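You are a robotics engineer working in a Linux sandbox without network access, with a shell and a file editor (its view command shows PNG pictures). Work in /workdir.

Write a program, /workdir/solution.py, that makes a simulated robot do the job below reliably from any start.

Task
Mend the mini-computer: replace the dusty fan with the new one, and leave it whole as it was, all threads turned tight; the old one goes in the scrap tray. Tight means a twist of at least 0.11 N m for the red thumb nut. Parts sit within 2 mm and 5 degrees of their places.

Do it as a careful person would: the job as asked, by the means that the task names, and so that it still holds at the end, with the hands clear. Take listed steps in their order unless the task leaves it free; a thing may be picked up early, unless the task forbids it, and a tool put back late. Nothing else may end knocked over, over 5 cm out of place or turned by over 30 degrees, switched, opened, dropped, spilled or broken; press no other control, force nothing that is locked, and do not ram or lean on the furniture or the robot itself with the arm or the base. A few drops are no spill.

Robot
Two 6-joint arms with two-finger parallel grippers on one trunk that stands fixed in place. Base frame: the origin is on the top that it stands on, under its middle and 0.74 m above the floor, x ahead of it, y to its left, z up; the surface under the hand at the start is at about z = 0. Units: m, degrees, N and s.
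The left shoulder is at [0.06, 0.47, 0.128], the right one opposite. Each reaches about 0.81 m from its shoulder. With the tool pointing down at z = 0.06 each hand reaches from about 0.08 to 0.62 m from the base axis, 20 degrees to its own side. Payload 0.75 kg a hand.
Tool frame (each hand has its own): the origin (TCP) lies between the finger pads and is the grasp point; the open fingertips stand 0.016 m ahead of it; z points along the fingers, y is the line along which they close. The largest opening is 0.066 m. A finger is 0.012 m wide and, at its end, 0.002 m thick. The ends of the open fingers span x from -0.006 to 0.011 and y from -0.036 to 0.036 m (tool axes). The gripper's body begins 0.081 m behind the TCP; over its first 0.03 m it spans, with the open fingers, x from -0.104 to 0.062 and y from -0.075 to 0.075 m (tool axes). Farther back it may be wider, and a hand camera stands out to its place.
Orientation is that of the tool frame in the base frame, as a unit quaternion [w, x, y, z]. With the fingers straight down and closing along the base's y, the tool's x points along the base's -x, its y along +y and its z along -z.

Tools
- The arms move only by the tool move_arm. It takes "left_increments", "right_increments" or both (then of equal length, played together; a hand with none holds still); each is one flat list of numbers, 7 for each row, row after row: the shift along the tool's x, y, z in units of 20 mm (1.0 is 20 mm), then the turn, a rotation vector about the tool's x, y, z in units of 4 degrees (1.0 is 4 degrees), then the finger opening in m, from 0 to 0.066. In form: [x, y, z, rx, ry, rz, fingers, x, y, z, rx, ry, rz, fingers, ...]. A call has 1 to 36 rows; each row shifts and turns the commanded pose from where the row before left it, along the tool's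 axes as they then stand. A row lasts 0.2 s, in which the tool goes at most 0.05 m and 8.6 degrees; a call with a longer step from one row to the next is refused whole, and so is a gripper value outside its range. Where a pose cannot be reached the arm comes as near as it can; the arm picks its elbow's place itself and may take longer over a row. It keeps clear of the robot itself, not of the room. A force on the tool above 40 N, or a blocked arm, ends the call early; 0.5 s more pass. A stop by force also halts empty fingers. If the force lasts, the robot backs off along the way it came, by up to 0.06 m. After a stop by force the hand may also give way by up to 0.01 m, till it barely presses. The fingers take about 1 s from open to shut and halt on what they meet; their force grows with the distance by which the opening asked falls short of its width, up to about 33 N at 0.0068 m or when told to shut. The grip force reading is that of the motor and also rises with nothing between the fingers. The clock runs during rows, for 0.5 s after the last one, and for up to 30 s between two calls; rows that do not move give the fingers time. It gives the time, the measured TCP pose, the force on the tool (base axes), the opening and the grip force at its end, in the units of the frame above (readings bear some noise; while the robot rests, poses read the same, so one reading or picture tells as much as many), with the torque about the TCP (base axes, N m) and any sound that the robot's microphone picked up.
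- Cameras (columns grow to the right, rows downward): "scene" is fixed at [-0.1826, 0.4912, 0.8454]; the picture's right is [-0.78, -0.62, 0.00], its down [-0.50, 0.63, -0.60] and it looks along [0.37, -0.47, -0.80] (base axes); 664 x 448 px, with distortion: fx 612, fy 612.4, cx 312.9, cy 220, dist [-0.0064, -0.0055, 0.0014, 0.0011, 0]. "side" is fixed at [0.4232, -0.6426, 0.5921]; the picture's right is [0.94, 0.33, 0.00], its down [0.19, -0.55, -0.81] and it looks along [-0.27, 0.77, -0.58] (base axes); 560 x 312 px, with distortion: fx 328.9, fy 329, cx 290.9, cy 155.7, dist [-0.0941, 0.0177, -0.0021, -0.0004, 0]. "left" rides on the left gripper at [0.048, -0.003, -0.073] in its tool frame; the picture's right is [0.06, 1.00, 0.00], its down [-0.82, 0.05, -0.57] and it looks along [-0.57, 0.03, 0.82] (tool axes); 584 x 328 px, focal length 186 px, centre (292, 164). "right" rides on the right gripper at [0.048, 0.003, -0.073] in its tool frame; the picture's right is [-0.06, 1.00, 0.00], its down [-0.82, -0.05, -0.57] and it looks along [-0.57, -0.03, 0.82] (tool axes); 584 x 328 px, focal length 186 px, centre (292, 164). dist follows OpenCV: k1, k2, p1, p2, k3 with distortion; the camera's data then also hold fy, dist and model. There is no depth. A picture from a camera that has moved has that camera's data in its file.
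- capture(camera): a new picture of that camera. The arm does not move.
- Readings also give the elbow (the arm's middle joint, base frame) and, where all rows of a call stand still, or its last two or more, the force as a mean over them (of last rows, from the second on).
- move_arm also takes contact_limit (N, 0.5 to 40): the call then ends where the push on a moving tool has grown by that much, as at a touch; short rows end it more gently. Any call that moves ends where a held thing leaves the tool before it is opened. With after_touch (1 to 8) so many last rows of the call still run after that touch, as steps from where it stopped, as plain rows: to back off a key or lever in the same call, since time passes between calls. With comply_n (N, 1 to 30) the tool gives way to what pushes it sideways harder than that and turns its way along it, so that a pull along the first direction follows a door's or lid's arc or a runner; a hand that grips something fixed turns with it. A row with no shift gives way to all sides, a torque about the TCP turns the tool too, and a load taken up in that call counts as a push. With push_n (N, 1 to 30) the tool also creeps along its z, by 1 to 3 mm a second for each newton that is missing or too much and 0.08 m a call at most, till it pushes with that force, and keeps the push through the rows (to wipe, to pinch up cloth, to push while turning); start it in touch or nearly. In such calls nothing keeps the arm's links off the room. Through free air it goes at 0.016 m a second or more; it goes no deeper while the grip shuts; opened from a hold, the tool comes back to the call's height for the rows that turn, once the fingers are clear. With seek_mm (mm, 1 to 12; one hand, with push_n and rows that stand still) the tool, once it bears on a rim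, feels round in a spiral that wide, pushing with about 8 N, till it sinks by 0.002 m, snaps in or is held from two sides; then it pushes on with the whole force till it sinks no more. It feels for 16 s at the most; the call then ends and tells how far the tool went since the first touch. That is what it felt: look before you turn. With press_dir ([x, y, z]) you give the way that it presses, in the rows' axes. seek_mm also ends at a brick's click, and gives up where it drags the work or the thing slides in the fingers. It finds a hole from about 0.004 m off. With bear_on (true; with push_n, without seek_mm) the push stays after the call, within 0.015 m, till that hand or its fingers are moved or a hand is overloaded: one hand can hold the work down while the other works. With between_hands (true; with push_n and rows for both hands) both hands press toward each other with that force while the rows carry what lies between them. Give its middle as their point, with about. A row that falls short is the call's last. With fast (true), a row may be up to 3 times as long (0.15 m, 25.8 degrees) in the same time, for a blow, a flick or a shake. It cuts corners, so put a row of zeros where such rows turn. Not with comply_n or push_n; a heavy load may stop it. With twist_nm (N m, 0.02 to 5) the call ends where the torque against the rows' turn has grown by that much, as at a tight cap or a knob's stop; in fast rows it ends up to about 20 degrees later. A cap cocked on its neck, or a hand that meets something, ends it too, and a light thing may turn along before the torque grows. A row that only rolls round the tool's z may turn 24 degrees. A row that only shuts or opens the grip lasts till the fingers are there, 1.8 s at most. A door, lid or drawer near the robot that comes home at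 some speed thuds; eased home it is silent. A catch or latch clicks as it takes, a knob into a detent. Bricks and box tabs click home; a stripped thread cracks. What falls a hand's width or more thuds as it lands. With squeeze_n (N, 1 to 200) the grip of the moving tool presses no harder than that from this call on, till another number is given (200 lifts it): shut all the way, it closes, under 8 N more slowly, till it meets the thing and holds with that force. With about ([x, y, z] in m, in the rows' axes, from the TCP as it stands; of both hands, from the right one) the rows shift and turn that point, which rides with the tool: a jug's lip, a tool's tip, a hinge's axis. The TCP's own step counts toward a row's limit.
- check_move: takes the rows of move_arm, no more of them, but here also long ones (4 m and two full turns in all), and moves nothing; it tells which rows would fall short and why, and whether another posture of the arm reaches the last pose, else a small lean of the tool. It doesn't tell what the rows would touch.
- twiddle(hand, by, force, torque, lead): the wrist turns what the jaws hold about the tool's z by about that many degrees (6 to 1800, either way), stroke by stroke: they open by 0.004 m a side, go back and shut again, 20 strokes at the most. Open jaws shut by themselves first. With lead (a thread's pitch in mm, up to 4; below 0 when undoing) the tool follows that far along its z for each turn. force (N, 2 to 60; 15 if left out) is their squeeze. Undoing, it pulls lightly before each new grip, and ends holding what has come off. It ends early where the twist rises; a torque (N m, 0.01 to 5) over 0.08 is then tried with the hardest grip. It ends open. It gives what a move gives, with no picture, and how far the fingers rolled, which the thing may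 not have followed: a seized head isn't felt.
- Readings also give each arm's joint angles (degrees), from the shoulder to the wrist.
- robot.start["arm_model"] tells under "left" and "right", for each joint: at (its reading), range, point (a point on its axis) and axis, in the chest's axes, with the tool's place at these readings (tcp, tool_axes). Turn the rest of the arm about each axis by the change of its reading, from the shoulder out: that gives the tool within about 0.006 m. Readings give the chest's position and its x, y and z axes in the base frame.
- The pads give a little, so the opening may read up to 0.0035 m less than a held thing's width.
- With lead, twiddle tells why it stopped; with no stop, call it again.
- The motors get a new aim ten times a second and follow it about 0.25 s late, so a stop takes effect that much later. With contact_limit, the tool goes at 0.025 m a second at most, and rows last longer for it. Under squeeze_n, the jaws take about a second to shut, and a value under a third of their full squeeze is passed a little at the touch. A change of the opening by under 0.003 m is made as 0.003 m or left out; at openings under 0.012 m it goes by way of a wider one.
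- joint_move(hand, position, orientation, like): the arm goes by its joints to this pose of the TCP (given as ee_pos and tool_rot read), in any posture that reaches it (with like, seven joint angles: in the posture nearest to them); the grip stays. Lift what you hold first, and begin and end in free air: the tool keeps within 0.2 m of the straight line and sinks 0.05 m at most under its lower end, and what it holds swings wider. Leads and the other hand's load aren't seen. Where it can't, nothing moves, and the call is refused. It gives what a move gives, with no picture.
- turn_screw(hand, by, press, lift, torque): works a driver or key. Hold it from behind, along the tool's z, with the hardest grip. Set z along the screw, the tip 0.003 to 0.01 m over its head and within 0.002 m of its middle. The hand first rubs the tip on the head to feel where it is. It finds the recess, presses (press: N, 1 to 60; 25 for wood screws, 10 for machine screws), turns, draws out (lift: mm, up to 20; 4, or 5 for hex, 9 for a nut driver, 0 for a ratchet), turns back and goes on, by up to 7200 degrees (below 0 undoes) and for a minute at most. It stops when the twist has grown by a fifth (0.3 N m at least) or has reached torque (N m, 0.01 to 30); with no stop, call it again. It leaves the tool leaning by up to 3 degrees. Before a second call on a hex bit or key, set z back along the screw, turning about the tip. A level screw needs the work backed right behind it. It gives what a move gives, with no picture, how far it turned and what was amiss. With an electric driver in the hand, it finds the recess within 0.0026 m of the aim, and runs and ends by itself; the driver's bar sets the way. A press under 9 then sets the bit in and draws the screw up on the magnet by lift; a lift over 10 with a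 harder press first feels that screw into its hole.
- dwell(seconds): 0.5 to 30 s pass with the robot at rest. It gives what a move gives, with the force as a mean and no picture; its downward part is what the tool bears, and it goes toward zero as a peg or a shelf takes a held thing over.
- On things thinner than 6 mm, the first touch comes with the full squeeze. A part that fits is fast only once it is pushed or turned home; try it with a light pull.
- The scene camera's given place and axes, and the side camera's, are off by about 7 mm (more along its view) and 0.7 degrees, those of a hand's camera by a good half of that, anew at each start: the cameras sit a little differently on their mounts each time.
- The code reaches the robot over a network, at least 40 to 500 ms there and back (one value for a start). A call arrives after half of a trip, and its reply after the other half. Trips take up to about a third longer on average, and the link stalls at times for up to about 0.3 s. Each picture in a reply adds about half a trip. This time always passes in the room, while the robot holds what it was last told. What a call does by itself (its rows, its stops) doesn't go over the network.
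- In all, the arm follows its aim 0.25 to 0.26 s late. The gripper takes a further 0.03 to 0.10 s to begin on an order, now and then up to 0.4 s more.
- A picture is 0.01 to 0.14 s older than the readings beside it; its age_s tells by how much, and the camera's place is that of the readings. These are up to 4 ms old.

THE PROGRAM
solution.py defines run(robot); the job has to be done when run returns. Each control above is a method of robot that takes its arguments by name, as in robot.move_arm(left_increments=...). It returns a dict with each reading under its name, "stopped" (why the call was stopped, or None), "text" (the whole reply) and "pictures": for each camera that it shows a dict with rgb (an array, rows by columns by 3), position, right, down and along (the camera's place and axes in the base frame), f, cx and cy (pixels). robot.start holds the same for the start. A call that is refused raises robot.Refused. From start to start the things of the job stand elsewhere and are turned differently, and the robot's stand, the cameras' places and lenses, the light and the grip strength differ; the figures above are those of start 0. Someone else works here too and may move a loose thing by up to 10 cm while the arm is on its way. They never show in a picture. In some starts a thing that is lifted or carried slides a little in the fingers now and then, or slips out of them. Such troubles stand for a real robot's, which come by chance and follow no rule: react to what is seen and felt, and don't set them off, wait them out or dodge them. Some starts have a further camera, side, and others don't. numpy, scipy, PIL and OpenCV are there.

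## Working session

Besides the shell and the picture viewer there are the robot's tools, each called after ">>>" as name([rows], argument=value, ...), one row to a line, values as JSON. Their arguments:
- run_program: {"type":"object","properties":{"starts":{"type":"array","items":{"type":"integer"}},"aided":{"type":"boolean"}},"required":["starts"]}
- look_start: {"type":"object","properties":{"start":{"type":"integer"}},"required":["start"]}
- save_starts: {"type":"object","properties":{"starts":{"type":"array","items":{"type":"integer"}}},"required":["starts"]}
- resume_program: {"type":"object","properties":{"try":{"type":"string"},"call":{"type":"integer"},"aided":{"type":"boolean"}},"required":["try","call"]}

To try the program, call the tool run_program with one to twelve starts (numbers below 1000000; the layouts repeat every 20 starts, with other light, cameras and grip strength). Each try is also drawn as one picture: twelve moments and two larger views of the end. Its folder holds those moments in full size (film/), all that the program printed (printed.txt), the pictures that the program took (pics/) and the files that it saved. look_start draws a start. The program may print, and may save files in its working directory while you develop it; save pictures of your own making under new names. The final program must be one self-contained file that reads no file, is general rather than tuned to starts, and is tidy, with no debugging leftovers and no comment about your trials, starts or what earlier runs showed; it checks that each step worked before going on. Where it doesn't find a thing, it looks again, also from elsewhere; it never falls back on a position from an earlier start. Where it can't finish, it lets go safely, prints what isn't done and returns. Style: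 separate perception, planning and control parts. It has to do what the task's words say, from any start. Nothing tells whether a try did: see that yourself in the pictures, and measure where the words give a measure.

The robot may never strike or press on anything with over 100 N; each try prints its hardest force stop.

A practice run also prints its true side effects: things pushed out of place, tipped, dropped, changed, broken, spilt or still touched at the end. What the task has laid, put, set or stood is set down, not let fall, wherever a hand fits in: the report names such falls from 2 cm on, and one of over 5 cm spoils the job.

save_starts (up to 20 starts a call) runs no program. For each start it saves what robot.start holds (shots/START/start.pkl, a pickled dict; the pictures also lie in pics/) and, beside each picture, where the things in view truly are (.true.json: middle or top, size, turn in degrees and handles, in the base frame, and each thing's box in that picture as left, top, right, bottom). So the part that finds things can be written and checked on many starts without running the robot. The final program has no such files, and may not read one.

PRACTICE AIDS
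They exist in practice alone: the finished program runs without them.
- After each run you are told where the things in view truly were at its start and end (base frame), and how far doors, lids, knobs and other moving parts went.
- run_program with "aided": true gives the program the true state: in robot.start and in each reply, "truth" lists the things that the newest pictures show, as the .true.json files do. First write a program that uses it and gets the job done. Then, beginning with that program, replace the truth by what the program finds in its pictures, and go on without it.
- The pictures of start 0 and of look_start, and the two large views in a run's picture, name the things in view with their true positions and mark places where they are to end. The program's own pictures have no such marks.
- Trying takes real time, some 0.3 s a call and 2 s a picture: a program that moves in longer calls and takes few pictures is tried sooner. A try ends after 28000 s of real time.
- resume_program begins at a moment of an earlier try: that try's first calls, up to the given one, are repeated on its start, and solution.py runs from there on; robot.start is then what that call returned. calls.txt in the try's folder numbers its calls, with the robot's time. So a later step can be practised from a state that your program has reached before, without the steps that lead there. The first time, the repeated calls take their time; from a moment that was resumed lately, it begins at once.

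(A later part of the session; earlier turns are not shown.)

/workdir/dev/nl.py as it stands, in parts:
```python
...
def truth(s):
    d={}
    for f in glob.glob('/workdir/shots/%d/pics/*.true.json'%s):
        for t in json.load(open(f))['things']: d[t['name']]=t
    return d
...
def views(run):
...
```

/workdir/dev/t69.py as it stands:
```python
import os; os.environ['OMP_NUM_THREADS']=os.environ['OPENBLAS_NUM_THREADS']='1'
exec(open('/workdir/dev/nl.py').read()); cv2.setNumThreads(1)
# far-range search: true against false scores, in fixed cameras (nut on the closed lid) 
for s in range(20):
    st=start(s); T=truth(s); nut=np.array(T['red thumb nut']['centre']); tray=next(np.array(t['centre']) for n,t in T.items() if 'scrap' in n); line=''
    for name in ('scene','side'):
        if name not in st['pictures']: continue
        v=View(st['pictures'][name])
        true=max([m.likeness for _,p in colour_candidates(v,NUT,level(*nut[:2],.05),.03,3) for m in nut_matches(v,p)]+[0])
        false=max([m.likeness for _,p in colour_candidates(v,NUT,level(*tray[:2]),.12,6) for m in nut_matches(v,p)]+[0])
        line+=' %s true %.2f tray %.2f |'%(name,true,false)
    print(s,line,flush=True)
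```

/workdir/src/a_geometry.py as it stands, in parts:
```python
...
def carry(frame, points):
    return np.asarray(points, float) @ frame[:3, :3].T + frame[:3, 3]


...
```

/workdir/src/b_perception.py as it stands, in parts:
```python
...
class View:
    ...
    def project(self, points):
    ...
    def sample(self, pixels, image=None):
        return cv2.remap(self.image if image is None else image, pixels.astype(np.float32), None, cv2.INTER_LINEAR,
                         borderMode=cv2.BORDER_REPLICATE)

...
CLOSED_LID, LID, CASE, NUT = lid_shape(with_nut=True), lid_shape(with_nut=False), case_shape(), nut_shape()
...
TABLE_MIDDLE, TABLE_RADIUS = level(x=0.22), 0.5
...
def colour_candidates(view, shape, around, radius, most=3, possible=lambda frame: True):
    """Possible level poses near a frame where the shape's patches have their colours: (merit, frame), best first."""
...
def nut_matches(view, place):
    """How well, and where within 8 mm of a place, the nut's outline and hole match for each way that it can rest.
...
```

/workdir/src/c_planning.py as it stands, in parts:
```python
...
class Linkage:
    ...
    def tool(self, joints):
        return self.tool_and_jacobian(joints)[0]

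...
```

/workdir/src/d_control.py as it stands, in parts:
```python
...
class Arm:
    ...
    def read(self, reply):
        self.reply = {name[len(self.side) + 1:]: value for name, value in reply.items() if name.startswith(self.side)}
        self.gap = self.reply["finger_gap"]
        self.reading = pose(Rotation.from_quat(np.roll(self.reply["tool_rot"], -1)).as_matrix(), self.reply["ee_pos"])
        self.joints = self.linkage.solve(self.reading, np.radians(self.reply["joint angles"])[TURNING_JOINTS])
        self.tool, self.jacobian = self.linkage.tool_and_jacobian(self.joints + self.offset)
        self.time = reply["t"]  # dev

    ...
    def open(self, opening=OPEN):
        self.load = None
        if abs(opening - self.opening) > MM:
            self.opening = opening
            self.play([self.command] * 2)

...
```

```bash
cd /workdir && cat src/d_control.py; cat dev/hooks.py; cat dev/inject.py
```

```text
# ---------------------------------------------------------------------------------------------------------------------
# Control
# ---------------------------------------------------------------------------------------------------------------------

Tolerance = namedtuple("Tolerance", "across height turn")
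ROUGH = Tolerance(8 * MM, 5 * MM, 2.5)
NEAR = Tolerance(2 * MM, 2.5 * MM, 1.2)
FINE = Tolerance(0.8 * MM, 1.3 * MM, 0.8)
Load = namedtuple("Load", "part frame")


class Setback(Exception):
    """Something did not turn out as planned; the job looks again and retries."""


class Arm:
    """One arm with its gripper and camera.

    Its joints stick, so each command leads its joint by the friction last met in that direction. Its readings are
    off by nearly constant joint offsets, which it learns by looking at things that stand level on the table.
    """

    OPEN = 0.066
    LEAD = np.radians([[0.1, 0.0, 0.35, 0.1, 0.2, 0.2], [-0.1, -1.6, -0.6, -0.1, -0.2, -0.2]])
    LEAD_RANGE = np.radians([0.3, 1.3, 1.2, 0.6, 0.9, 0.8])

    def __init__(self, robot, side, bench):
        start = robot.start
        self.robot, self.side, self.bench, self.sign = robot, side, bench, 1 if side == "left" else -1
        self.linkage = Linkage(start["arm_model"][side],
                               pose(nearest_rotation(start["chest axes"]), start["chest position"]))
        self.offset, self.doubt = np.zeros(6), np.diag(np.radians([0.0, 0.6, 0.6, 3.0, 2.5, 0.0]) ** 2)
        self.lead, self.opening = self.LEAD.copy(), self.OPEN
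        self.mount = self.load = self.goal = None
        self.read(start)
        self.resync()

    def read(self, reply):
        self.reply = {name[len(self.side) + 1:]: value for name, value in reply.items() if name.startswith(self.side)}
        self.gap = self.reply["finger_gap"]
        self.reading = pose(Rotation.from_quat(np.roll(self.reply["tool_rot"], -1)).as_matrix(), self.reply["ee_pos"])
        self.joints = self.linkage.solve(self.reading, np.radians(self.reply["joint angles"])[TURNING_JOINTS])
        self.tool, self.jacobian = self.linkage.tool_and_jacobian(self.joints + self.offset)
        self.time = reply["t"]  # dev

    def resync(self):
        """Set the robot's commanded pose to the measured one."""
        self.command = self.joints
        try:
            self.read(self.robot.joint_move(hand=self.side, position=self.reply["ee_pos"],
                                            orientation=self.reply["tool_rot"], like=self.reply["joint angles"]))
        except self.robot.Refused:
            note("resync refused")  # dev
            self.read(self.robot.dwell(seconds=0.5))

    # Seeing

    def look(self):
        """A picture from the hand, with the fingers and the load masked."""
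        view = View(self.robot.capture(camera=self.side)["pictures"][self.side])
        mount = self.mount
        if mount is None:
            found = camera_mount(view, self.reading, self.gap)
            mount = self.mount = found.frame if found.share > 0.7 else None
            note("mount", found.share, found.frame)  # dev
        if mount is None:
            mount = inverse(self.reading) @ view.camera
        view.camera = self.tool @ mount
        hide_fingers(view, self.tool, self.gap)
        keep(self, view)  # dev
        if self.load:
            self.follow_load(view.placed(mount))
            view.hide(view.project(self.load.part.shape.corners(self.tool @ self.load.frame)))
        return view

    def follow_load(self, view):
        part, frame = self.load
        if not self.holds(part):
            raise Setback(f"the {part.shape.name} slipped from the fingers")
        if part.tilt:
            return
        found = fit_slid(view, part.shape, frame, part.play, grid((0, -3, 3), [0], (0, 3, 6, 9, -3)) * MM)
        note("held", part.shape.name, round(found.share, 2), found.count, found.frame)  # dev
        if found.share > 0.75 * part.shape.clear:
            self.load = Load(part, found.frame)

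    def learn_level(self, frame):
        """Refine the joint offsets by a thing seen at this pose that truly stands level; gives its corrected pose."""
        arm, jacobian = frame[:3, 3] - self.tool[:3, 3], self.jacobian
        effect = np.array([jacobian[2] + arm[1] * jacobian[3] - arm[0] * jacobian[4], jacobian[3], jacobian[4]])
        error = np.r_[-frame[2, 3], np.cross(frame[:3, 2], Z)[:2]]
        doubt = self.doubt + np.diag(np.radians([0, 0.05, 0.05, 0.05, 0.05, 0]) ** 2)
        gain = doubt @ effect.T @ np.linalg.inv(effect @ doubt @ effect.T + np.diag([0.5 * MM, 0.002, 0.002]) ** 2)
        relative = inverse(self.tool) @ frame
        self.offset, self.doubt = self.offset + gain @ error, doubt - gain @ effect @ doubt
        self.tool, self.jacobian = self.linkage.tool_and_jacobian(self.joints + self.offset)
        return self.tool @ relative

    # Moving

    def play(self, commands, **options):
        """Take the commanded pose through these joint angles, a row each."""
        poses = [self.linkage.tool(joints) for joints in [self.command, *commands]]
        rows = [row + [self.opening] for pair in zip(poses, poses[1:]) for row in rows_between(*pair)]
        for first in range(0, len(rows), 36):
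            increments = [float(number) for row in rows[first:first + 36] for number in row]
            reply = self.robot.move_arm(**{self.side + "_increments": increments}, **options)
            self.read(reply)
            if reply["stopped"] or "out of reach" in reply["text"]:
                note(brief(reply))  # dev
                self.resync()
                raise Setback(f"the {self.side} arm stopped short: {reply['stopped'] or 'out of reach'}")
        self.command = commands[-1]

    def steer(self, change, pace):
        """Turn the joints by these angles with the tool on a straight line, each command ahead by its friction."""
        track = [self.joints] + self.linkage.path(self.joints, self.joints + change, pace)
        lead, ways, commands = self.command - self.joints, np.full(6, -1), []
        for before, after in zip(track, track[1:]):
            moving = (abs(after - before) > 2e-4 / len(track)) & ((abs(change) > 2e-4) | (len(track) > 4))
            ways = np.where(moving, after < before, ways)
            lead = np.where(moving, self.lead[ways, range(6)], lead)
            if not commands:
                commands.append(self.command + 0.8 * (before + lead - self.command))
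            commands.append(after + lead)
        self.play(commands + commands[-1:] * 2)
        for joint in np.flatnonzero((ways >= 0) & ((ways == 1) == (change < 0)) & (abs(change) > 2e-4)):
            usual, most = self.LEAD[ways[joint], joint], self.LEAD_RANGE[joint]
            self.lead[ways[joint], joint] = usual + np.clip((self.command - self.joints)[joint] - usual, -most, most)

    def go(self, goal, tolerance=ROUGH, pace=0.035):
        if tolerance is ROUGH:
            goal = self.linkage.within_reach(goal, 0)
        if self.linkage.ease(goal) < -12:
            raise Setback(f"the {self.side} arm cannot reach there")
        target = self.linkage.posture(goal) - self.offset
        scale = np.r_[tolerance.across, tolerance.across, tolerance.height, np.radians([tolerance.turn] * 3)]
        for count in range(6):
            bears_on_something = self.tool[2, 3] > goal[2, 3] + 2 * MM and self.presses()
            if np.linalg.norm(offset_between(goal, self.tool) / scale) < 1.3 or (count and bears_on_something):
                break
            self.steer(with_fewest_joints(self.jacobian / scale[:, None], target - self.joints), pace)
            _STATE.setdefault("fz", []).append(self.reply["contact_force"][2])  # dev
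        count and note("go", count, goal[:3, 3] / MM, "err", offset_between(goal, self.tool), "fz", _STATE.pop("fz"), "BEARS" * bool(bears_on_something), lead=self)  # dev
        if np.linalg.norm((goal - self.tool)[:3, 3]) > 0.015:
            raise Setback(f"something is in the way of the {self.side} arm")

    def lift(self, height):
        """Go straight up, slowly, so that the load or the fingers come clear."""
        self.go(raised(self.tool, height), NEAR._replace(across=4 * MM, height=4 * MM, turn=2.5), pace=0.005)

    def lift_clear(self):
        if self.tool[2, 3] < self.clearance() - 0.015:
            self.lift(0.02)
        self.rise_to(self.clearance())

    def rise_to(self, height):
        if self.tool[2, 3] < height - 5 * MM:
            self.go(self.above(self.tool, height - self.tool[2, 3]), pace=0.015)

    def retreat(self):
        """Rise high enough to look round; where the robot's mast is in the way, first step away from it."""
        try:
            self.rise_to(0.14)
        except Setback:
            self.go(level(*0.05 * unit(self.tool[:2, 3])) @ self.tool, pace=0.015)
            self.rise_to(0.14)

    def clearance(self):
        """The height at which the fingers and the load pass over all the low things on the table."""
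        return 0.083 + (self.load.part.shape.corners(self.load.frame)[:, 2].max() if self.load else 0.019)

    def fly(self, goal, tolerance=ROUGH):
        """Go to a pose; if it is not close by, keep away from tall things and come to it from above."""
        self.goal = goal
        if apart(goal, self.tool) > 0.02 or abs(turn_between(goal, self.tool)) > 12:
            self.rise_to(self.clearance())
            height = max(goal[2, 3], self.clearance())
            place = self.bench.detour(self.linkage, self.tool, goal)
            if place is not None:
                note("detour", place)  # dev
                self.go(self.linkage.upright(place, height, self.rolled()))
                self.roll(self.linkage.roll(goal) - self.rolled())
            self.go(raised(goal, height - goal[2, 3]))
        self.go(goal, tolerance, pace=0.012)

    def above(self, frame, height):
        """The pose that points down at a frame from some height with the wrist rolled as it is."""
        return pointing_down(*frame[:3, 3] + height * Z, yaw_of(self.tool) + 180)

    def roll(self, angle):
        """Turn the tool about its own z, clockwise seen from above; gives the twist, in N m, that it then exerts."""
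        count = max(1, math.ceil(abs(angle) / 22))
        turn = np.eye(6)[ROLL] * self.linkage.roll_sense * math.radians(angle)
        self.play([self.command + turn * (row + 1) / count for row in range(count)])
        note("roll", angle, -self.reading[:3, 2] @ self.reply["moment"], math.degrees((self.command - self.joints)[ROLL]), self.gap / MM)  # dev
        return -self.reading[:3, 2] @ self.reply["moment"]

    def roll_till_it_resists(self, angle, step, rise, idle):
        """Roll in steps till the twist is well above the idle ones, to which each free step adds; tells whether so."""
        for _ in range(angle // step):
            twist = self.roll(step)
            if twist > np.median(idle) + rise:
                return True
            idle.append(twist)
        return False

    def rolled(self):
        return self.linkage.roll_sense * math.degrees(self.joints[ROLL])

    def relax(self):
        """Put each command in the middle of its friction, so that the arm neither presses nor creeps."""
        self.play(self.linkage.path(self.command, self.joints + self.lead.mean(0), 0.03))

    def aim(self, point, target, turn):
        """Set the wrist so that sinking takes a point of the load to a target, and turn the load about the vertical.

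        The wrist is shaken into place with a dying swing, which beats its friction.
        """
        held, heading, used = carry(inverse(self.tool), point), level(yaw=turn) @ self.tool, [SHOULDER] + WRIST
        centre, swing = self.command.copy(), np.zeros(6)
        centre[WRIST], swing[WRIST] = (self.joints + self.lead.mean(0))[WRIST], math.radians(1)
        for count in range(7):
            point = carry(self.tool, held)
            shifts = self.jacobian[:3] + np.cross(self.jacobian[3:].T, point - self.tool[:3, 3]).T
            turn = math.radians(turn_between(heading, self.tool))
            change = np.zeros(6)
            change[used] = np.linalg.solve(np.vstack([shifts, self.jacobian[5]])[:, used], np.r_[target - point, turn])
            change[SHOULDER] = 0
            miss = max(np.linalg.norm(shifts @ change), 0.05 * abs(turn))
            note("aim", count, "miss", shifts @ change / MM, "turn", math.degrees(turn), lead=self)  # dev
            if count == 6 or (count and miss < (0.25 + 0.12 * count) * MM):
                return
            centre = centre + change
            sizes = np.repeat([0.8, -0.68, 0.57, -0.47, 0.38, -0.3, 0.23, -0.17, 0.12, -0.08, 0.04, 0.0], 2)
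            self.play([centre + size * swing for size in sizes])

    def presses(self):
        """Whether the tool reads more upward force than the joints' friction accounts for."""
        return self.reply["contact_force"][2] > 17

    def lean(self):
        """By how many degrees the shoulder's command bears down beyond its friction."""
        return math.degrees((self.command - self.joints - self.lead[0])[SHOULDER])

    def sink(self, height, lean=1.0, straight=False):
        """Lower the tool to a height by the shoulder, or till it bears on something; tells whether it got there."""
        followed = 0.0
        while self.tool[2, 3] > height and self.lean() < lean + 0.6 * (followed > 0.35):
            before, command = self.joints[SHOULDER], self.command.copy()
            step = min(self.tool[2, 3] - height + 2 * MM, 4 * MM) / -self.jacobian[2, SHOULDER]
            command[SHOULDER] += step - math.radians(min(0.0, self.lean() + 0.3))
            if straight and self.lean() < 0.4:
                sideways = self.jacobian[[0, 1, 5]]
                command[WRIST] -= np.linalg.solve(sideways[:, WRIST], sideways[:, SHOULDER] * step)
            self.play(self.linkage.path(self.command, command, 3 * MM) + [command])
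            followed = 0.0 if self.presses() else (self.joints[SHOULDER] - before) / step
            if followed > 0.7:
                self.lead[0, SHOULDER] = (self.command - self.joints)[SHOULDER]
            note("sink", self.tool[:3, 3] / MM, "to", height / MM, "lean", self.lean(), self.reply["contact_force"])  # dev
        return self.tool[2, 3] <= height

    def stir(self, radius):
        """Move the tool round a widening and narrowing spiral by the wrist, to find a hole or settle a part."""
        lateral = np.linalg.pinv(self.jacobian[[0, 1, 5]][:, WRIST])[:, :2]
        commands = np.tile(self.command, (36, 1))
        sizes = radius * np.interp(np.arange(36), [0, 24, 34], [0.2, 1, 0])
        commands[:, WRIST] += sizes[:, None] * np.tile(ring(1, 9)[:, :2], (4, 1)) @ lateral.T
        self.play(list(commands))
        note("stir", radius / MM, self.tool[:3, 3] / MM, "lean", self.lean())  # dev

    # Gripping

    def open(self, opening=OPEN):
        self.load = None
        if abs(opening - self.opening) > MM:
            self.opening = opening
            self.play([self.command] * 2)

    def grasp(self, part, squeeze):
        self.relax()
        self.opening = 0.0
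        self.play([self.command] * 2, squeeze_n=squeeze)
        note("shut", self.gap / MM, self.reply["finger_force"], self.tool[:3, 3] / MM)  # dev
        if not self.holds(part):
            raise Setback(f"the fingers missed the {part.shape.name}")

    def holds(self, part):
        return self.opening == 0 and -4.5 * MM < self.gap - part.width < 2.5 * MM


import pickle, traceback, time as _time
np.set_printoptions(precision=2, suppress=True, linewidth=220)
_OUT = open('out.txt', 'w'); _VIEWS = []; _STATE = dict(calls=0, t=0.0, truth=[])
def _show(a):
    if isinstance(a, np.ndarray) and a.shape == (4, 4):
        R = a @ np.diag([-1.0, 1, -1, 1]) if a[2, 2] < 0 else a
        tilt = np.degrees(np.cross(Z, R[:3, 2]))[:2]
        return '<%.1f %.1f %.1f y%.1f t%.1f,%.1f>' % (*a[:3, 3] / MM, yaw_of(R), *tilt)
    if isinstance(a, np.ndarray) and a.shape == (6,) and abs(a).max() < 0.5 and _STATE.get('err'):
        return str(np.r_[a[:3] / MM, np.degrees(a[3:])])
    if isinstance(a, (float, np.floating)): return '%.2f' % a
    return str(a)
def note(*a, lead=None, truth=None):
    _STATE['err'] = any(isinstance(x, str) and x == 'err' for x in a)
    s = ' '.join(_show(x) for x in a)
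    if lead is not None: s = lead.side[0] + ' ' + s + ' cj %s' % np.degrees(lead.command - lead.joints)
    if truth is not None: s += ' v%d' % (len(_VIEWS) - 1)
    print('%d %.0f %s' % (_STATE['calls'], _STATE['t'], s), file=_OUT, flush=True)
def brief(r): return ' | '.join(l for l in r['text'].split('\n') if not l.startswith(('left_', 'right_', 'chest', 'truth')))[:400]
def keep(arm, view):
    _VIEWS.append(dict(picture=_STATE['picture'], camera=view.camera, tool=arm.tool.copy(), gap=arm.gap, mount=arm.mount, side=arm.side, call=_STATE['calls'],
                       joints=arm.joints.copy(), offset=arm.offset.copy(), load=arm.load and (arm.load.part.shape.name, arm.load.frame), truth=_STATE['truth']))
class Counting:
    def __init__(s, robot): s._robot = robot; s.start = robot.start; s.Refused = robot.Refused
    def __getattr__(s, name):
        def call(**kw):
            _STATE['calls'] += 1
            r = getattr(s._robot, name)(**kw)
            if 't' in r: _STATE['t'] = r['t']
            _STATE['text'] = ' | '.join(l for l in brief(r).split(' | ') if not l.startswith(('t:', 'left joints allow', 'right joints allow', 'stops so far', 'hardest press')))
            if _STATE['text'] and name == 'move_arm' and not r['stopped']: note('TEXT', _STATE['text'][:200])
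            if name == 'capture': _STATE['picture'] = r['pictures'][kw['camera']]; _STATE['truth'] = r.get('truth', [])
            return r
        return call
_NAMED = lambda: {k: v for k, v in globals().items() if isinstance(v, (Shape, Part))}
class _P(pickle.Pickler):
    def persistent_id(s, o):
        if isinstance(o, Counting): return 'robot'
        if isinstance(o, (Shape, Part)): return next(k for k, v in _NAMED().items() if v is o)
        if isinstance(o, type) and o.__name__ in globals() and globals()[o.__name__] is o and o.__module__ == __name__: return o.__name__
class _U(pickle.Unpickler):
    def persistent_load(s, k): return _STATE['robot'] if k == 'robot' else globals()[k]
def checkpoint(job, name):
    note('=== ' + name)
    try:
        with open('ck_%s.pkl' % name, 'wb') as f: _P(f).dump((job, _STATE['calls']))
    except Exception as e: note('checkpoint failed', e)
def restore(robot, run, name):
    with open('/workdir/runs/%s/ck_%s.pkl' % (run, name), 'rb') as f: job, _STATE['calls'] = _U(f).load()
    robot.start.setdefault('pictures', {}).update(scene=None, side=None)
    return job
_run = run
def run(robot):
    robot = _STATE['robot'] = Counting(robot); t0 = _time.time()
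    try: (experiment if 'experiment' in globals() else _run)(robot)
    except Exception: note(traceback.format_exc()); print(traceback.format_exc()[-300:])
    finally:
        note('end; real', _time.time() - t0); pickle.dump(_VIEWS, open('views.pkl', 'wb'))


import random, os
_RNG = random.Random(os.getcwd())
_INJ = dict(no_side=True, plan=[])
_init = Counting.__init__
def _init2(s, robot):
    _init(s, robot)
    if _INJ['no_side']:
        s.start = dict(robot.start); s.start['pictures'] = {k: v for k, v in robot.start.get('pictures', {}).items() if k != 'side'}
Counting.__init__ = _init2
_play = Arm.play
def _play2(self, commands, **options):
    """plan: [shape name, metres of carrying till the drop]"""
    plan = _INJ['plan']
    if plan and self.load and self.load.part.shape.name == plan[0][0] and self.opening == 0:
        P = [self.linkage.tool(j)[:3, 3] for j in [self.command, *commands]]
        for k in range(len(commands)):
            plan[0][1] -= np.linalg.norm(P[k + 1] - P[k])
            if plan[0][1] < 0:
                plan.pop(0)
                poses = [self.linkage.tool(j) for j in [self.command, *commands[:k + 2]]]
                rows = [row + [0.0] for pair in zip(poses, poses[1:]) for row in rows_between(*pair)][:30]
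                w = self.load.part.width + 0.004
                for row in rows[-2:]: row[6] = w
                rows += [[0] * 6 + [w]] * 2 + [[0] * 6 + [0.0]] * 3
                self.read(self.robot.move_arm(**{self.side + "_increments": [float(n) for row in rows for n in row]}))
                note('INJECTED DROP', self.load.part.shape.name, self.tool); print('injected drop', self.load.part.shape.name, (self.tool[:3, 3] * 1000).round())
                self.resync()
                raise Setback('injected drop')
    return _play(self, commands, **options)
Arm.play = _play2
```

```bash
cd /workdir && python3 - <<'E'
import json,glob
for f in glob.glob('/workdir/shots/0/pics/*scene*.true.json'):
    for t in json.load(open(f))['things']: print({k:v for k,v in t.items() if k!='box'})
E
cat dev/mock.py; ls dev/x*.py | tail -8; cat dev/x40.py; nproc
```

```text
{'name': 'mini-computer', 'centre': [0.189, 0.007, 0.029], 'size': [0.13, 0.116, 0.058], 'yaw': -31.0, 'tilt': 0, 'foot_top_z': [0.0, 0.058]}
{'name': 'new fan', 'centre': [0.368, -0.213, 0.014], 'size': [0.05, 0.05, 0.012], 'yaw': -68.0, 'tilt': 18, 'foot_top_z': [0.0, 0.029]}
{'name': 'finned lid', 'centre': [0.189, 0.007, 0.046], 'size': [0.13, 0.116, 0.037], 'yaw': -31.0, 'tilt': 0, 'foot_top_z': [0.027, 0.064]}
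{'name': 'red thumb nut', 'centre': [0.223, -0.014, 0.058], 'size': [0.02, 0.02, 0.016], 'yaw': -31.0, 'tilt': 0, 'foot_top_z': [0.05, 0.066]}
{'name': 'scrap', 'top': [0.265, 0.32, 0.004], 'size': [0.134, 0.114], 'yaw': -103.0}
{'name': 'scrap tray', 'centre': [0.265, 0.32, 0.014], 'size': [0.14, 0.12, 0.028], 'yaw': -103.0, 'tilt': 0, 'foot_top_z': [0.0, 0.028]}
{'name': 'mini-computer leaflet', 'centre': [0.52, 0.062, 0.133], 'size': [0.42, 0.193, 0.265], 'yaw': -89.0, 'tilt': 0, 'foot_top_z': [0.0, 0.265]}
{'name': 'new parts tray', 'centre': [0.292, -0.18, 0.008], 'size': [0.12, 0.12, 0.016], 'yaw': -76.0, 'tilt': 0, 'foot_top_z': [0.0, 0.016]}
"""Kinematic mock: the real planning and job code on random layouts, with perfect joints and perception."""
import os; os.environ['OMP_NUM_THREADS']=os.environ['OPENBLAS_NUM_THREADS']='1'
import sys,glob,pickle,io,time,traceback
exec(''.join(open(f).read() for f in sorted(glob.glob('/workdir/src/*.py'))))
cv2.setNumThreads(1); np.set_printoptions(precision=3,suppress=True,linewidth=200)
STARTS=[pickle.load(open('/workdir/shots/%d/start.pkl'%s,'rb')) for s in range(20)]
LOG=[]; _STATE={'calls':0}; W=None
def note(*a,**k): LOG.append(' '.join('<%.0f %.0f %.0f y%.0f t%.0f>'%(*x[:3,3]*1000,yaw_of(x),tilt_of(x)) if isinstance(x,np.ndarray) and x.shape==(4,4) else str(x) for x in a)[:150])
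def checkpoint(job,name): W.step=name if 'setback' not in name else W.step; note('===',name)
def box(f,sx,sy,sz): return carry(f,grid((-sx/2,sx/2),(-sy/2,sy/2),(0,sz)))
def poly(f,sx,sy): return np.float32(carry(f,np.array([[-1,-1,0],[-1,1,0],[1,1,0],[1,-1,0]])*(sx/2,sy/2,0))[:,:2])
def overlap(a,b): return cv2.intersectConvexConvex(a,b)[0]>0
class World:
    def __init__(s,seed):
        r=s.r=np.random.default_rng(seed); U=r.uniform; s.round=r.random()<0.15
        while True:
            T=level(U(.3,.4),U(-.04,.04),0,180) if s.round else np.eye(4)
            s.leaf=T@level(U(.42,.58),U(-.09,.13),0,U(-4,4))
            case=T@level(U(.125,.38),U(-.09,.13),0,U(-180,180)); scrap=T@level(U(.15,.39),U(.2,.36),0,U(-125,-55)); s.tray=T@level(U(.19,.41),U(-.32,-.17),0,U(-30,30))
            a,d=U(0,360),U(.03,.095); tilt=U(0,19) if d<.06 else U(10,19)
            fan=s.tray@level(yaw=a)@pose(rotation_by(Y*math.radians(tilt)),(d,0,.008))@level(yaw=U(0,90))
            P=[poly(s.leaf,.193+.02,.44),poly(case,.15,.136),poly(scrap,.16,.14),poly(s.tray,.14,.14),poly(np.eye(4),.11,.11),poly(level(.06,.47),.22,.22),poly(level(.06,-.47),.22,.22)]
            far=lambda f:min(np.hypot(f[0,3]-.06,f[1,3]-y) for y in (.47,-.47))
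            if any(overlap(p,q) for p,q in itertools.combinations(P,2)) or overlap(poly(fan,.06,.06),P[0]) or overlap(poly(fan,.06,.06),P[1]): continue
            if far(case)>.56 or far(scrap)<.2 or far(fan)<.18: continue
            break
        s.at={CASE:case,SCRAP_TRAY:scrap,NEW_FAN:fan,OLD_FAN:case@THE_OLD_FAN.seat,LID:case@THE_LID.seat,NUT:case@level(x=.04,z=.0502)}
        s.st=STARTS[7 if s.round else r.choice([i for i in range(20) if i!=7])]; s.side=r.random()<.5
        s.held=None; s.hits={}; s.step=''; s.mover=r.choice([NEW_FAN,LID,NUT,SCRAP_TRAY,None]); s.moved=''; s.nut=.0502
        s.text='%scase %s leaf %s scrap %s fan %s'%('ROUND '*s.round,*['(%.0f %.0f %.0f)'%(f[0,3]*1e3,f[1,3]*1e3,yaw_of(f)) for f in (case,s.leaf,scrap,fan)])
    def hulls(s,arms):
        H=[carry(s.leaf,[(x,y,z) for y in (-.21,.21) for x,z in ((-.0965,0),(.0965,0),(.055,.265))]),box(s.tray,.12,.12,.008),np.vstack([ring(.05,12),ring(.05,12)+.04*Z]),np.vstack([ring(.02,8),ring(.02,8)+.45*Z-.11*X])]
        H+=[k.corners(f) for k,f in s.at.items()]
        for a in arms:
            b=a.linkage.pivots[0]*(1,1,0); H+=[np.vstack([ring(.1,8)+b,ring(.06,8)+b+.12*Z]),carry(a.tool,grid((-.06,.06),(-.06,.06),(-.08,-.22)))]
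            e=b+.42*Z
            for p,q in ((b,e),(e,a.tool[:3,3]+.2*Z)): H.append(np.vstack([p+grid((-.03,.03),(-.03,.03),(-.03,.03)),q+grid((-.03,.03),(-.03,.03),(-.03,.03))]))
        return H
    def render(s,pic,arms,error):
        v=View(pic); im=np.full(pic['rgb'].shape,150,np.uint8)
        ray=carry(pose(v.camera[:3,:3]),np.dstack([(np.dstack(np.meshgrid(np.arange(im.shape[1]),np.arange(im.shape[0])))-v.centre)/v.focal,np.ones(im.shape[:2])]))
        P=v.camera[:3,3]+ray*(v.camera[2,3]/np.maximum(-ray[...,2:],1e-3)); x0,x1=(-.3,.45) if s.round else (-.15,s.leaf[0,3]+.13)
        im[(P[...,0]>x0)&(P[...,0]<x1)&(abs(P[...,1])<.6)]=(80,110,135); v.distortion=v.distortion*0
        for h in s.hulls(arms):
            if carry(inverse(v.camera),h)[:,2].min()>.01: cv2.fillConvexPoly(im,cv2.convexHull(v.project(h).clip(-5000,5000).astype(np.int32)),(150,150,150))
        return dict(pic,rgb=im,dist=np.zeros(5),position=np.array(pic['position'])+s.r.normal(0,error,3))
    def support(s,shape,f):
        c=inverse(s.at[CASE])@f; part={p.shape:p for p in (THE_NUT,THE_LID,THE_OLD_FAN,THE_NEW_FAN)}[shape]
        if apart(c,part.seat)<.01: return part.seat[2,3]
        return .003 if apart(f,s.at[SCRAP_TRAY])<.04 else 0.
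    def check(s,arm):
        P=carry(arm.tool,BODY)
        if s.held and s.held[0] is arm: P=np.vstack([P,s.held[1].corners(arm.tool@s.held[2])])
        L=carry(inverse(s.leaf),P); depth=np.min([L[:,0]+.0965-L[:,2]*.57,.0965-L[:,0],.21-abs(L[:,1]),.265-L[:,2]],0).max()
        mast=(np.where(P[:,2]<.04,.05,.022)-np.hypot(P[:,0]+.25*(P[:,2]-.04).clip(0),P[:,1])).max()
        for n,d in (('leaflet',depth),('mast',mast)):
            if d>s.hits.get(n,(0.002,))[0]: s.hits[n]=(round(d,3),s.step,tuple((arm.tool[:3,3]*1000).round()),len(LOG))
    def disturb(s,shape):
        if shape is not s.mover or s.at[shape][2,3]>.02 or (s.held and s.held[1] is shape) or (shape in (LID,NUT) and 'put' not in s.step): return
        s.mover=None
        for _ in range(50):
            a=s.r.uniform(0,6.3); f=levelled(level(*s.r.uniform(.04,.1)*np.array([np.cos(a),np.sin(a)]))@s.at[shape],0)
            P=[poly(s.leaf,.213,.44),poly(s.tray,.13,.13),poly(np.eye(4),.11,.11),poly(level(.06,.47),.22,.22),poly(level(.06,-.47),.22,.22)]+[poly(g,*k.size[:2]+.03) for k,g in s.at.items() if k is not shape]
            if not any(overlap(poly(f,*shape.size[:2]),p) for p in P) and .18<min(np.hypot(f[0,3]-.06,f[1,3]-y) for y in (.47,-.47))<.57 and f[0,3]>-.1:
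                s.at[shape]=f; s.moved='moved %s to (%.0f %.0f)'%(shape.name,*f[:2,3]*1000); note(s.moved); return
BODY=np.vstack([grid((-104,62),(-50,-25,0,25,50),(-81,-111)),grid((-60,-20,20),(-72,72),(-81,-111)),grid([0],(-36,36),[16]),ring(35,8)-(0,0,190)])*MM
class Robot:
    class Refused(Exception): pass
    def __init__(s): s.start=dict(W.st); s.arms=[]; s.start['pictures']={k:W.render(v,[],.008) for k,v in W.st['pictures'].items() if k=='scene' or (k=='side' and W.side)}
    def capture(s,camera): return dict(pictures={camera:W.render(W.st['pictures'][camera],s.arms,.008)})
Arm.LEAD=Arm.LEAD*0; Arm.LEAD_RANGE=Arm.LEAD_RANGE*0
def resync(s): s.command=s.joints; s.robot.arms.append(s) if s not in s.robot.arms else 0
def play(s,commands,**o):
    _STATE['calls']+=1
    for a,c in zip([s.command]+commands,commands):
        if (c<s.linkage.limits[:,0]).any() or (c>s.linkage.limits[:,1]).any() or abs(c-a)[:5].max()>.5: note('LIMIT',np.degrees(a),np.degrees(c)); s.command=s.joints; raise Setback('joint limit')
        t=s.linkage.tool(c)
        if W.held and W.held[0] is s:
            f=t@W.held[2]
            if f[2,3]<min(W.support(W.held[1],f)-.0008,W.at[W.held[1]][2,3]-1e-4): continue
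            W.at[W.held[1]]=f
        s.joints=c; s.tool,s.jacobian=s.linkage.tool_and_jacobian(c); s.reading=s.tool; W.check(s)
    s.command=commands[-1]
    if s.opening>0: s.gap=s.opening; W.held=None if W.held and W.held[0] is s else W.held
def grasp(s,part,squeeze):
    s.opening=0.; s.gap=part.width; W.held=(s,part.shape,inverse(s.tool)@W.at[part.shape]); note('shut',s.tool,'ease',s.linkage.ease(s.tool))
def look(s):
    pic=W.st['pictures'][s.side]; cam=s.tool@MOUNT[s.side]
    pic=dict(pic,position=cam[:3,3],right=cam[:3,0],down=cam[:3,1],along=cam[:3,2])
    v=View(W.render(pic,[],.004) if W.step=='survey' else pic); hide_fingers(v,s.tool,s.gap); return v
def sight(s,arm,shape,slack,heights=()):
    W.disturb(shape); v=arm.look(); f=W.at[shape]; seen,seat=s.look_of(shape); px=v.project(carry(f@seat,grid((-.3,0,.3),(-.3,0,.3),[1])*seen.size))
    note('see',shape.name,f,'from',arm.tool)
    if v.shows(px).mean()<.3 or apart(f,s.where[shape])>.13: s.lost.add(shape); raise Setback(f'the {shape.name} is not where it was')
    s.where[shape]=f; return f
def search_in(s,views,shape):
    f=W.at[shape]; s.where[shape]=level(*W.r.normal(0,.012,2))@f; s.lost.discard(shape)
_roll=Arm.roll
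def roll(s,a): _roll(s,a); return .3*(W.step=='tighten_nut' and s.opening==0)
def on_stud(s,arm): s.see_computer(arm); return .05 if W.step!='take_nut_off' else .054
MOUNT={k:inverse(pose(Rotation.from_quat(np.roll(STARTS[0][k+'_tool_rot'],-1)).as_matrix(),STARTS[0][k+'_ee_pos']))@View(STARTS[0]['pictures'][k]).camera for k in ('left','right')}
Arm.resync,Arm.play,Arm.grasp,Arm.look,Arm.roll,Arm.learn_level=resync,play,grasp,look,roll,lambda s,f:f
Scene.sight,Scene.search_in,Scene.see_nut_on_stud=sight,search_in,on_stud
fit_edges=lambda v,shape,*a,**k:Sighting(inverse(W.at[CASE])@W.at[shape],1,100)
_unscrew=Handler.unscrew
def unscrew(s): W.at[NUT]=W.at[CASE]@THE_NUT.seat; return _unscrew(s)
Handler.unscrew=unscrew
def one(seed):
    global W
    W=World(seed); LOG.clear(); _STATE['calls']=0; out=io.StringIO(); t=time.time()
    with contextlib.redirect_stdout(out):
        try: run(Robot())
        except Exception: print('CRASH',traceback.format_exc()[-400:])
    lines=out.getvalue().splitlines(); ok=lines[-1].startswith('Done')
    return seed,ok,W.text+' '+W.moved+' side'*W.side,W.hits,list(dict.fromkeys(lines[:-1] if ok else lines)),_STATE['calls'],time.time()-t
if __name__=='__main__':
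    if len(sys.argv)==2:
        r=one(int(sys.argv[1])); print('\n'.join('%d %s'%(i,l) for i,l in enumerate(LOG) if not l.startswith(('sink','aim','roll')))); print(r)
    else:
        import multiprocessing as mp
        R=mp.Pool(os.cpu_count()).map(one,range(int(sys.argv[1]),int(sys.argv[2])),1); pickle.dump(R,open('/workdir/dev/mock.pkl','wb'))
        for seed,ok,text,hits,lines,calls,t in R:
            if not ok or any(h[0]>.015 for h in hits.values()): print(seed,'ok' if ok else 'FAILED',text,{k:v[:3] for k,v in hits.items()},lines[:4] if not ok else '')
        print('done',sum(r[1] for r in R),'of',len(R),'with hits',sum(bool(r[3]) for r in R),'setbacks',sum(bool(r[4]) for r in R),'cpu',np.mean([r[6] for r in R]))
dev/x1.py
dev/x2.py
dev/x3.py
dev/x4.py
dev/x40.py
dev/x41.py
dev/x42.py
dev/x43.py


def experiment(robot):
    job = Job(robot)
    if not job.attempt(job.survey): return
    arm = job.unscrew()
    _INJ['plan'] = [['thumb nut', _RNG.choice([0.002, 0.02, 0.04, 0.08, 0.12, 0.16])]]
    try: job.set_aside(arm)
    except Setback as e: print(e)
    arm.relax(); arm.open(); arm.rise_to(0.14)
    arm.look()
    def nut():
        return next((t for t in _STATE['truth'] if 'nut' in t['name']), None)
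    t = nut()
    if t is None:
        robot.capture(camera='scene'); t = nut()
    print(t)
    if t is None: return
    for h in (0.12, 0.075, 0.05):
        f = level(*t['centre'])
        arm.fly(arm.linkage.vantage(arm.linkage.upright(f, h), f, 0), NEAR); arm.look()
    job.use(None); robot.capture(camera='scene'); print(nut())
2
```

```bash
cd /workdir && sed -i "s/tray=next(np.array(t\['centre'\]) for n,t in T.items() if 'scrap' in n)/tray=np.array(T['scrap tray']['centre'])/" dev/t69.py && time python3 dev/t69.py; cat dev/x43.py; cat dev/t67.py
```

```text
0  scene true 0.62 tray 0.41 | side true 0.38 tray 0.23 |
1  scene true 0.51 tray 0.26 | side true 0.26 tray 0.17 |
2  scene true 0.63 tray 0.30 | side true 0.36 tray 0.17 |
3  scene true 0.66 tray 0.38 | side true 0.40 tray 0.16 |
4  scene true 0.51 tray 0.34 | side true 0.46 tray 0.27 |
5  scene true 0.51 tray 0.36 | side true 0.66 tray 0.27 |
6  scene true 0.71 tray 0.34 | side true 0.43 tray 0.21 |
7  scene true 0.69 tray 0.21 | side true 0.34 tray 0.22 |
8  scene true 0.57 tray 0.22 | side true 0.49 tray 0.26 |
9  scene true 0.58 tray 0.36 | side true 0.44 tray 0.25 |
10  scene true 0.62 tray 0.31 | side true 0.36 tray 0.28 |
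11  scene true 0.60 tray 0.36 | side true 0.41 tray 0.13 |
12  scene true 0.87 tray 0.34 | side true 0.46 tray 0.21 |
13  scene true 0.60 tray 0.27 | side true 0.34 tray 0.26 |
14  scene true 0.50 tray 0.37 | side true 0.35 tray 0.21 |
15  scene true 0.77 tray 0.33 | side true 0.23 tray 0.11 |
16  scene true 0.58 tray 0.38 | side true 0.42 tray 0.17 |
17  scene true 0.39 tray 0.39 | side true 0.50 tray 0.23 |
18  scene true 0.41 tray 0.25 | side true 0.52 tray 0.15 |
19  scene true 0.70 tray 0.27 | side true 0.40 tray 0.39 |

def experiment(robot):
    job = restore(robot, '031_start64', 'fit_new_fan')
    for arm in job.arms:
        arm.read(robot.start); arm.opening = .066; arm.resync()
    job.out = list(job.arms[1:]); job.where[NEW_FAN] = level(-.14, -.05, 0, 99); job.where[LID] = level(.028, -.217, 0, -78); job.where[NUT] = level(.211, -.08)
    job.bench.find_tall_things(job.footprints())
    job.recover()
    print(job.attempt(job.fit_new_fan)); print(job.attempt(job.withdraw))
exec(open('/workdir/dev/nl.py').read())
def mkview(d):
    v=View(d['picture']); v.camera=d['camera']; hide_fingers(v,d['tool'],d['gap']); return v
data=pickle.load(open('/workdir/dev/nuts.pkl','rb')); M={}; S=[]; E=[]; t0=time.time()
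for run,d,T,tilt in data[::int(sys.argv[1])]:
    v=mkview(d); ms=[m for h in (0,.05) for _,p in colour_candidates(v,NUT,levelled(T,h),.13,6) for m in nut_matches(v,p)]
    if not ms: print(run,'none'); continue
    tilt=tilt or 0; r={t:max((m for m in ms if m.tilt==t),key=lambda m:m.likeness) for t in NUT_RESTS}
    M.setdefault(tilt,[]).append(r[tilt].likeness-max(x.likeness for k,x in r.items() if k!=tilt)); S.append(r[tilt].likeness)
    if run[:3]!='028': E.append(apart(r[0].frame,T))
    if S[-1]<.8 or M[tilt][-1]<.04 or (run[:3]!='028' and E[-1]>.002): print(run,d['call'],tilt,{k:round(float(x.likeness),2) for k,x in r.items()},apart(r[tilt].frame,T))
print(*['\n  %d (%d): %s'%(k,len(m),np.percentile(m,[0,2,10,25,50])) for k,m in sorted(M.items())],'\n  score',np.percentile(S,[0,1,10,50]),'vs edges mm',np.percentile(E,[50,90,99])*1000,(time.time()-t0)/len(S))
real	1m2.312s
user	1m1.438s
sys	0m0.234s
```

```bash
cd /workdir && ls runs | tail -60 | tr '\n' ' '; cat > dev/t70.py <<'E'
import os; os.environ['OMP_NUM_THREADS']=os.environ['OPENBLAS_NUM_THREADS']='1'
exec(open('/workdir/dev/nl.py').read()); cv2.setNumThreads(1)
# close-range false scores: hand views in which the nut is not near the candidate
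import random
runs=sorted(glob.glob('/workdir/runs/030_*/views.pkl'))
random.seed(int(sys.argv[1]))
F=[]
for r in runs[int(sys.argv[1])::2]:
    name=r.split('/')[-2]; V=[v for v in views(name) if not v.load and v.tool[2,3]>.08]
    for v in random.sample(V,min(len(V),8)):
        nut=v.truth.get('red thumb nut'); c=v.camera[:3,3]
        best=(0,None)
        for _,p in colour_candidates(v,NUT,TABLE_MIDDLE,.5,6):
            if nut and np.linalg.norm(v.project(np.array(nut['centre']))-v.project(carry(p,.01*Z)))<25: continue
            for m in nut_matches(v,p):
                if m.likeness>best[0]: best=(m.likeness,m)
        if best[1]:
            m=best[1]; near=min(v.truth.values(),key=lambda t:np.linalg.norm(v.project(np.array(t.get('centre',t.get('top'))))-v.project(m.frame[:3,3])))['name'] if v.truth else ''
            print(name,v.d['call'],'%.2f'%m.likeness,m.tilt,m.frame[:2,3],'range %.2f'%np.linalg.norm(c-m.frame[:3,3]),near,flush=True)
E
(python3 dev/t70.py 0 > /tmp/a0.txt & python3 dev/t70.py 1 > /tmp/a1.txt; wait); cat /tmp/a0.txt /tmp/a1.txt | sort -k3 -r | head -30; cat /tmp/a?.txt | wc -l
```

```text
029_start46 029_start47 029_start48 029_start49 029_start51 029_start53 029_start56 029_start57 030_start60 030_start61 030_start62 030_start63 030_start64 030_start65 030_start66 030_start67 030_start68 030_start69 030_start70 030_start71 031_start62 031_start64 031_start67 031_start70 031_start71 032_start64 033_start64 034_start64 035_start64 036_start64 037_start72 037_start73 037_start74 037_start75 037_start76 037_start77 037_start78 037_start79 037_start82 037_start84 037_start87 037_start91 038_start79 039_start87 040_start87 041_start100 041_start101 041_start102 041_start103 041_start104 041_start105 041_start106 041_start107 041_start108 041_start109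 041_start110 041_start111 042_start100 043_start100 044_start100 0
```

```bash
cd /workdir && ls runs/*/views.pkl | cut -d/ -f2 | cut -d_ -f1 | uniq -c | tr '\n' ' '; ls runs/030_start60 runs/037_start72 runs/041_start100 runs/044_start100; df -h /workdir | tail -1
```

```text
      1 013       2 014       1 015       1 016       4 017       1 018       1 019       1 020       1 021       1 022       6 023      12 024      12 025       1 026      12 027      12 028      12 029       5 031       1 033       1 034       1 035      12 037 runs/030_start60:
calls.txt
film
film.png
pics
printed.txt
solution.py

runs/037_start72:
calls.txt
ck_fit_new_fan.pkl
ck_lay_new_fan_ready.pkl
ck_put_lid_on.pkl
ck_put_nut_on.pkl
ck_scrap_old_fan.pkl
ck_setback204.pkl
ck_survey.pkl
ck_take_lid_off.pkl
ck_take_nut_off.pkl
ck_tighten_nut.pkl
ck_withdraw.pkl
film
film.png
out.txt
pics
printed.txt
solution.py
views.pkl

runs/041_start100:
calls.txt
film
film.png
pics
printed.txt
solution.py

runs/044_start100:
calls.txt
film
film.png
pics
printed.txt
solution.py
/dev/vda        252G   11G   71G  14% /
```

```bash
cd /workdir && sed -i 's#runs/030_\*#runs/037_*#' dev/t70.py && (python3 dev/t70.py 0 > /tmp/a0.txt & python3 dev/t70.py 1 > /tmp/a1.txt; wait); cat /tmp/a0.txt /tmp/a1.txt | sort -k3 -r | head -30; cat /tmp/a?.txt | wc -l
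```

```text
037_start72 114 0.97 0 [ 0.34 -0.11] range 0.27 red thumb nut
037_start75 325 0.85 0 [ 0.37 -0.35] range 0.39 red thumb nut
037_start75 10 0.69 38 [ 0.43 -0.13] range 0.30 red thumb nut
037_start79 174 0.61 38 [ 0.49 -0.16] range 0.24 new fan
037_start84 188 0.60 38 [ 0.51 -0.09] range 0.45 mini-computer leaflet
037_start75 21 0.51 38 [ 0.42 -0.17] range 0.28 red thumb nut
037_start78 15 0.49 90 [ 0.17 -0.01] range 0.20 red thumb nut
037_start73 16 0.47 90 [ 0.24 -0.  ] range 0.19 red thumb nut
037_start74 311 0.47 38 [0.25 0.28] range 0.32 scrap
037_start84 237 0.47 38 [0.22 0.22] range 0.28 scrap
037_start73 137 0.47 38 [ 0.44 -0.28] range 0.45 new parts tray
037_start72 260 0.46 90 [ 0.6  -0.06] range 0.32 mini-computer leaflet
037_start76 224 0.45 38 [0.24 0.39] range 0.36 scrap
037_start78 272 0.45 38 [0.19 0.27] range 0.34 scrap
037_start76 89 0.44 90 [ 0.58 -0.02] range 0.51 mini-computer leaflet
037_start77 140 0.44 38 [ 0.55 -0.34] range 0.60 new fan
037_start75 275 0.43 38 [0.29 0.24] range 0.36 scrap
037_start84 114 0.43 38 [0.22 0.23] range 0.29 scrap
037_start78 173 0.43 38 [0.19 0.27] range 0.33 scrap
037_start78 106 0.42 38 [0.19 0.27] range 0.36 scrap
037_start78 20 0.41 90 [ 0.17 -0.  ] range 0.19 mini-computer
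037_start74 247 0.41 38 [0.34 0.25] range 0.29 scrap
037_start72 194 0.41 38 [0.29 0.17] range 0.35 scrap
037_start75 111 0.41 38 [0.19 0.26] range 0.38 scrap
037_start91 8 0.41 0 [ 0.62 -0.07] range 0.37 mini-computer leaflet
037_start72 198 0.39 38 [0.29 0.17] range 0.33 scrap
037_start78 287 0.39 38 [ 0.61 -0.15] range 0.50 mini-computer leaflet
037_start73 22 0.38 90 [ 0.24 -0.  ] range 0.18 red thumb nut
037_start87 264 0.37 90 [0.43 0.05] range 0.29 red thumb nut
037_start74 289 0.37 38 [0.33 0.25] range 0.30 scrap
74
```

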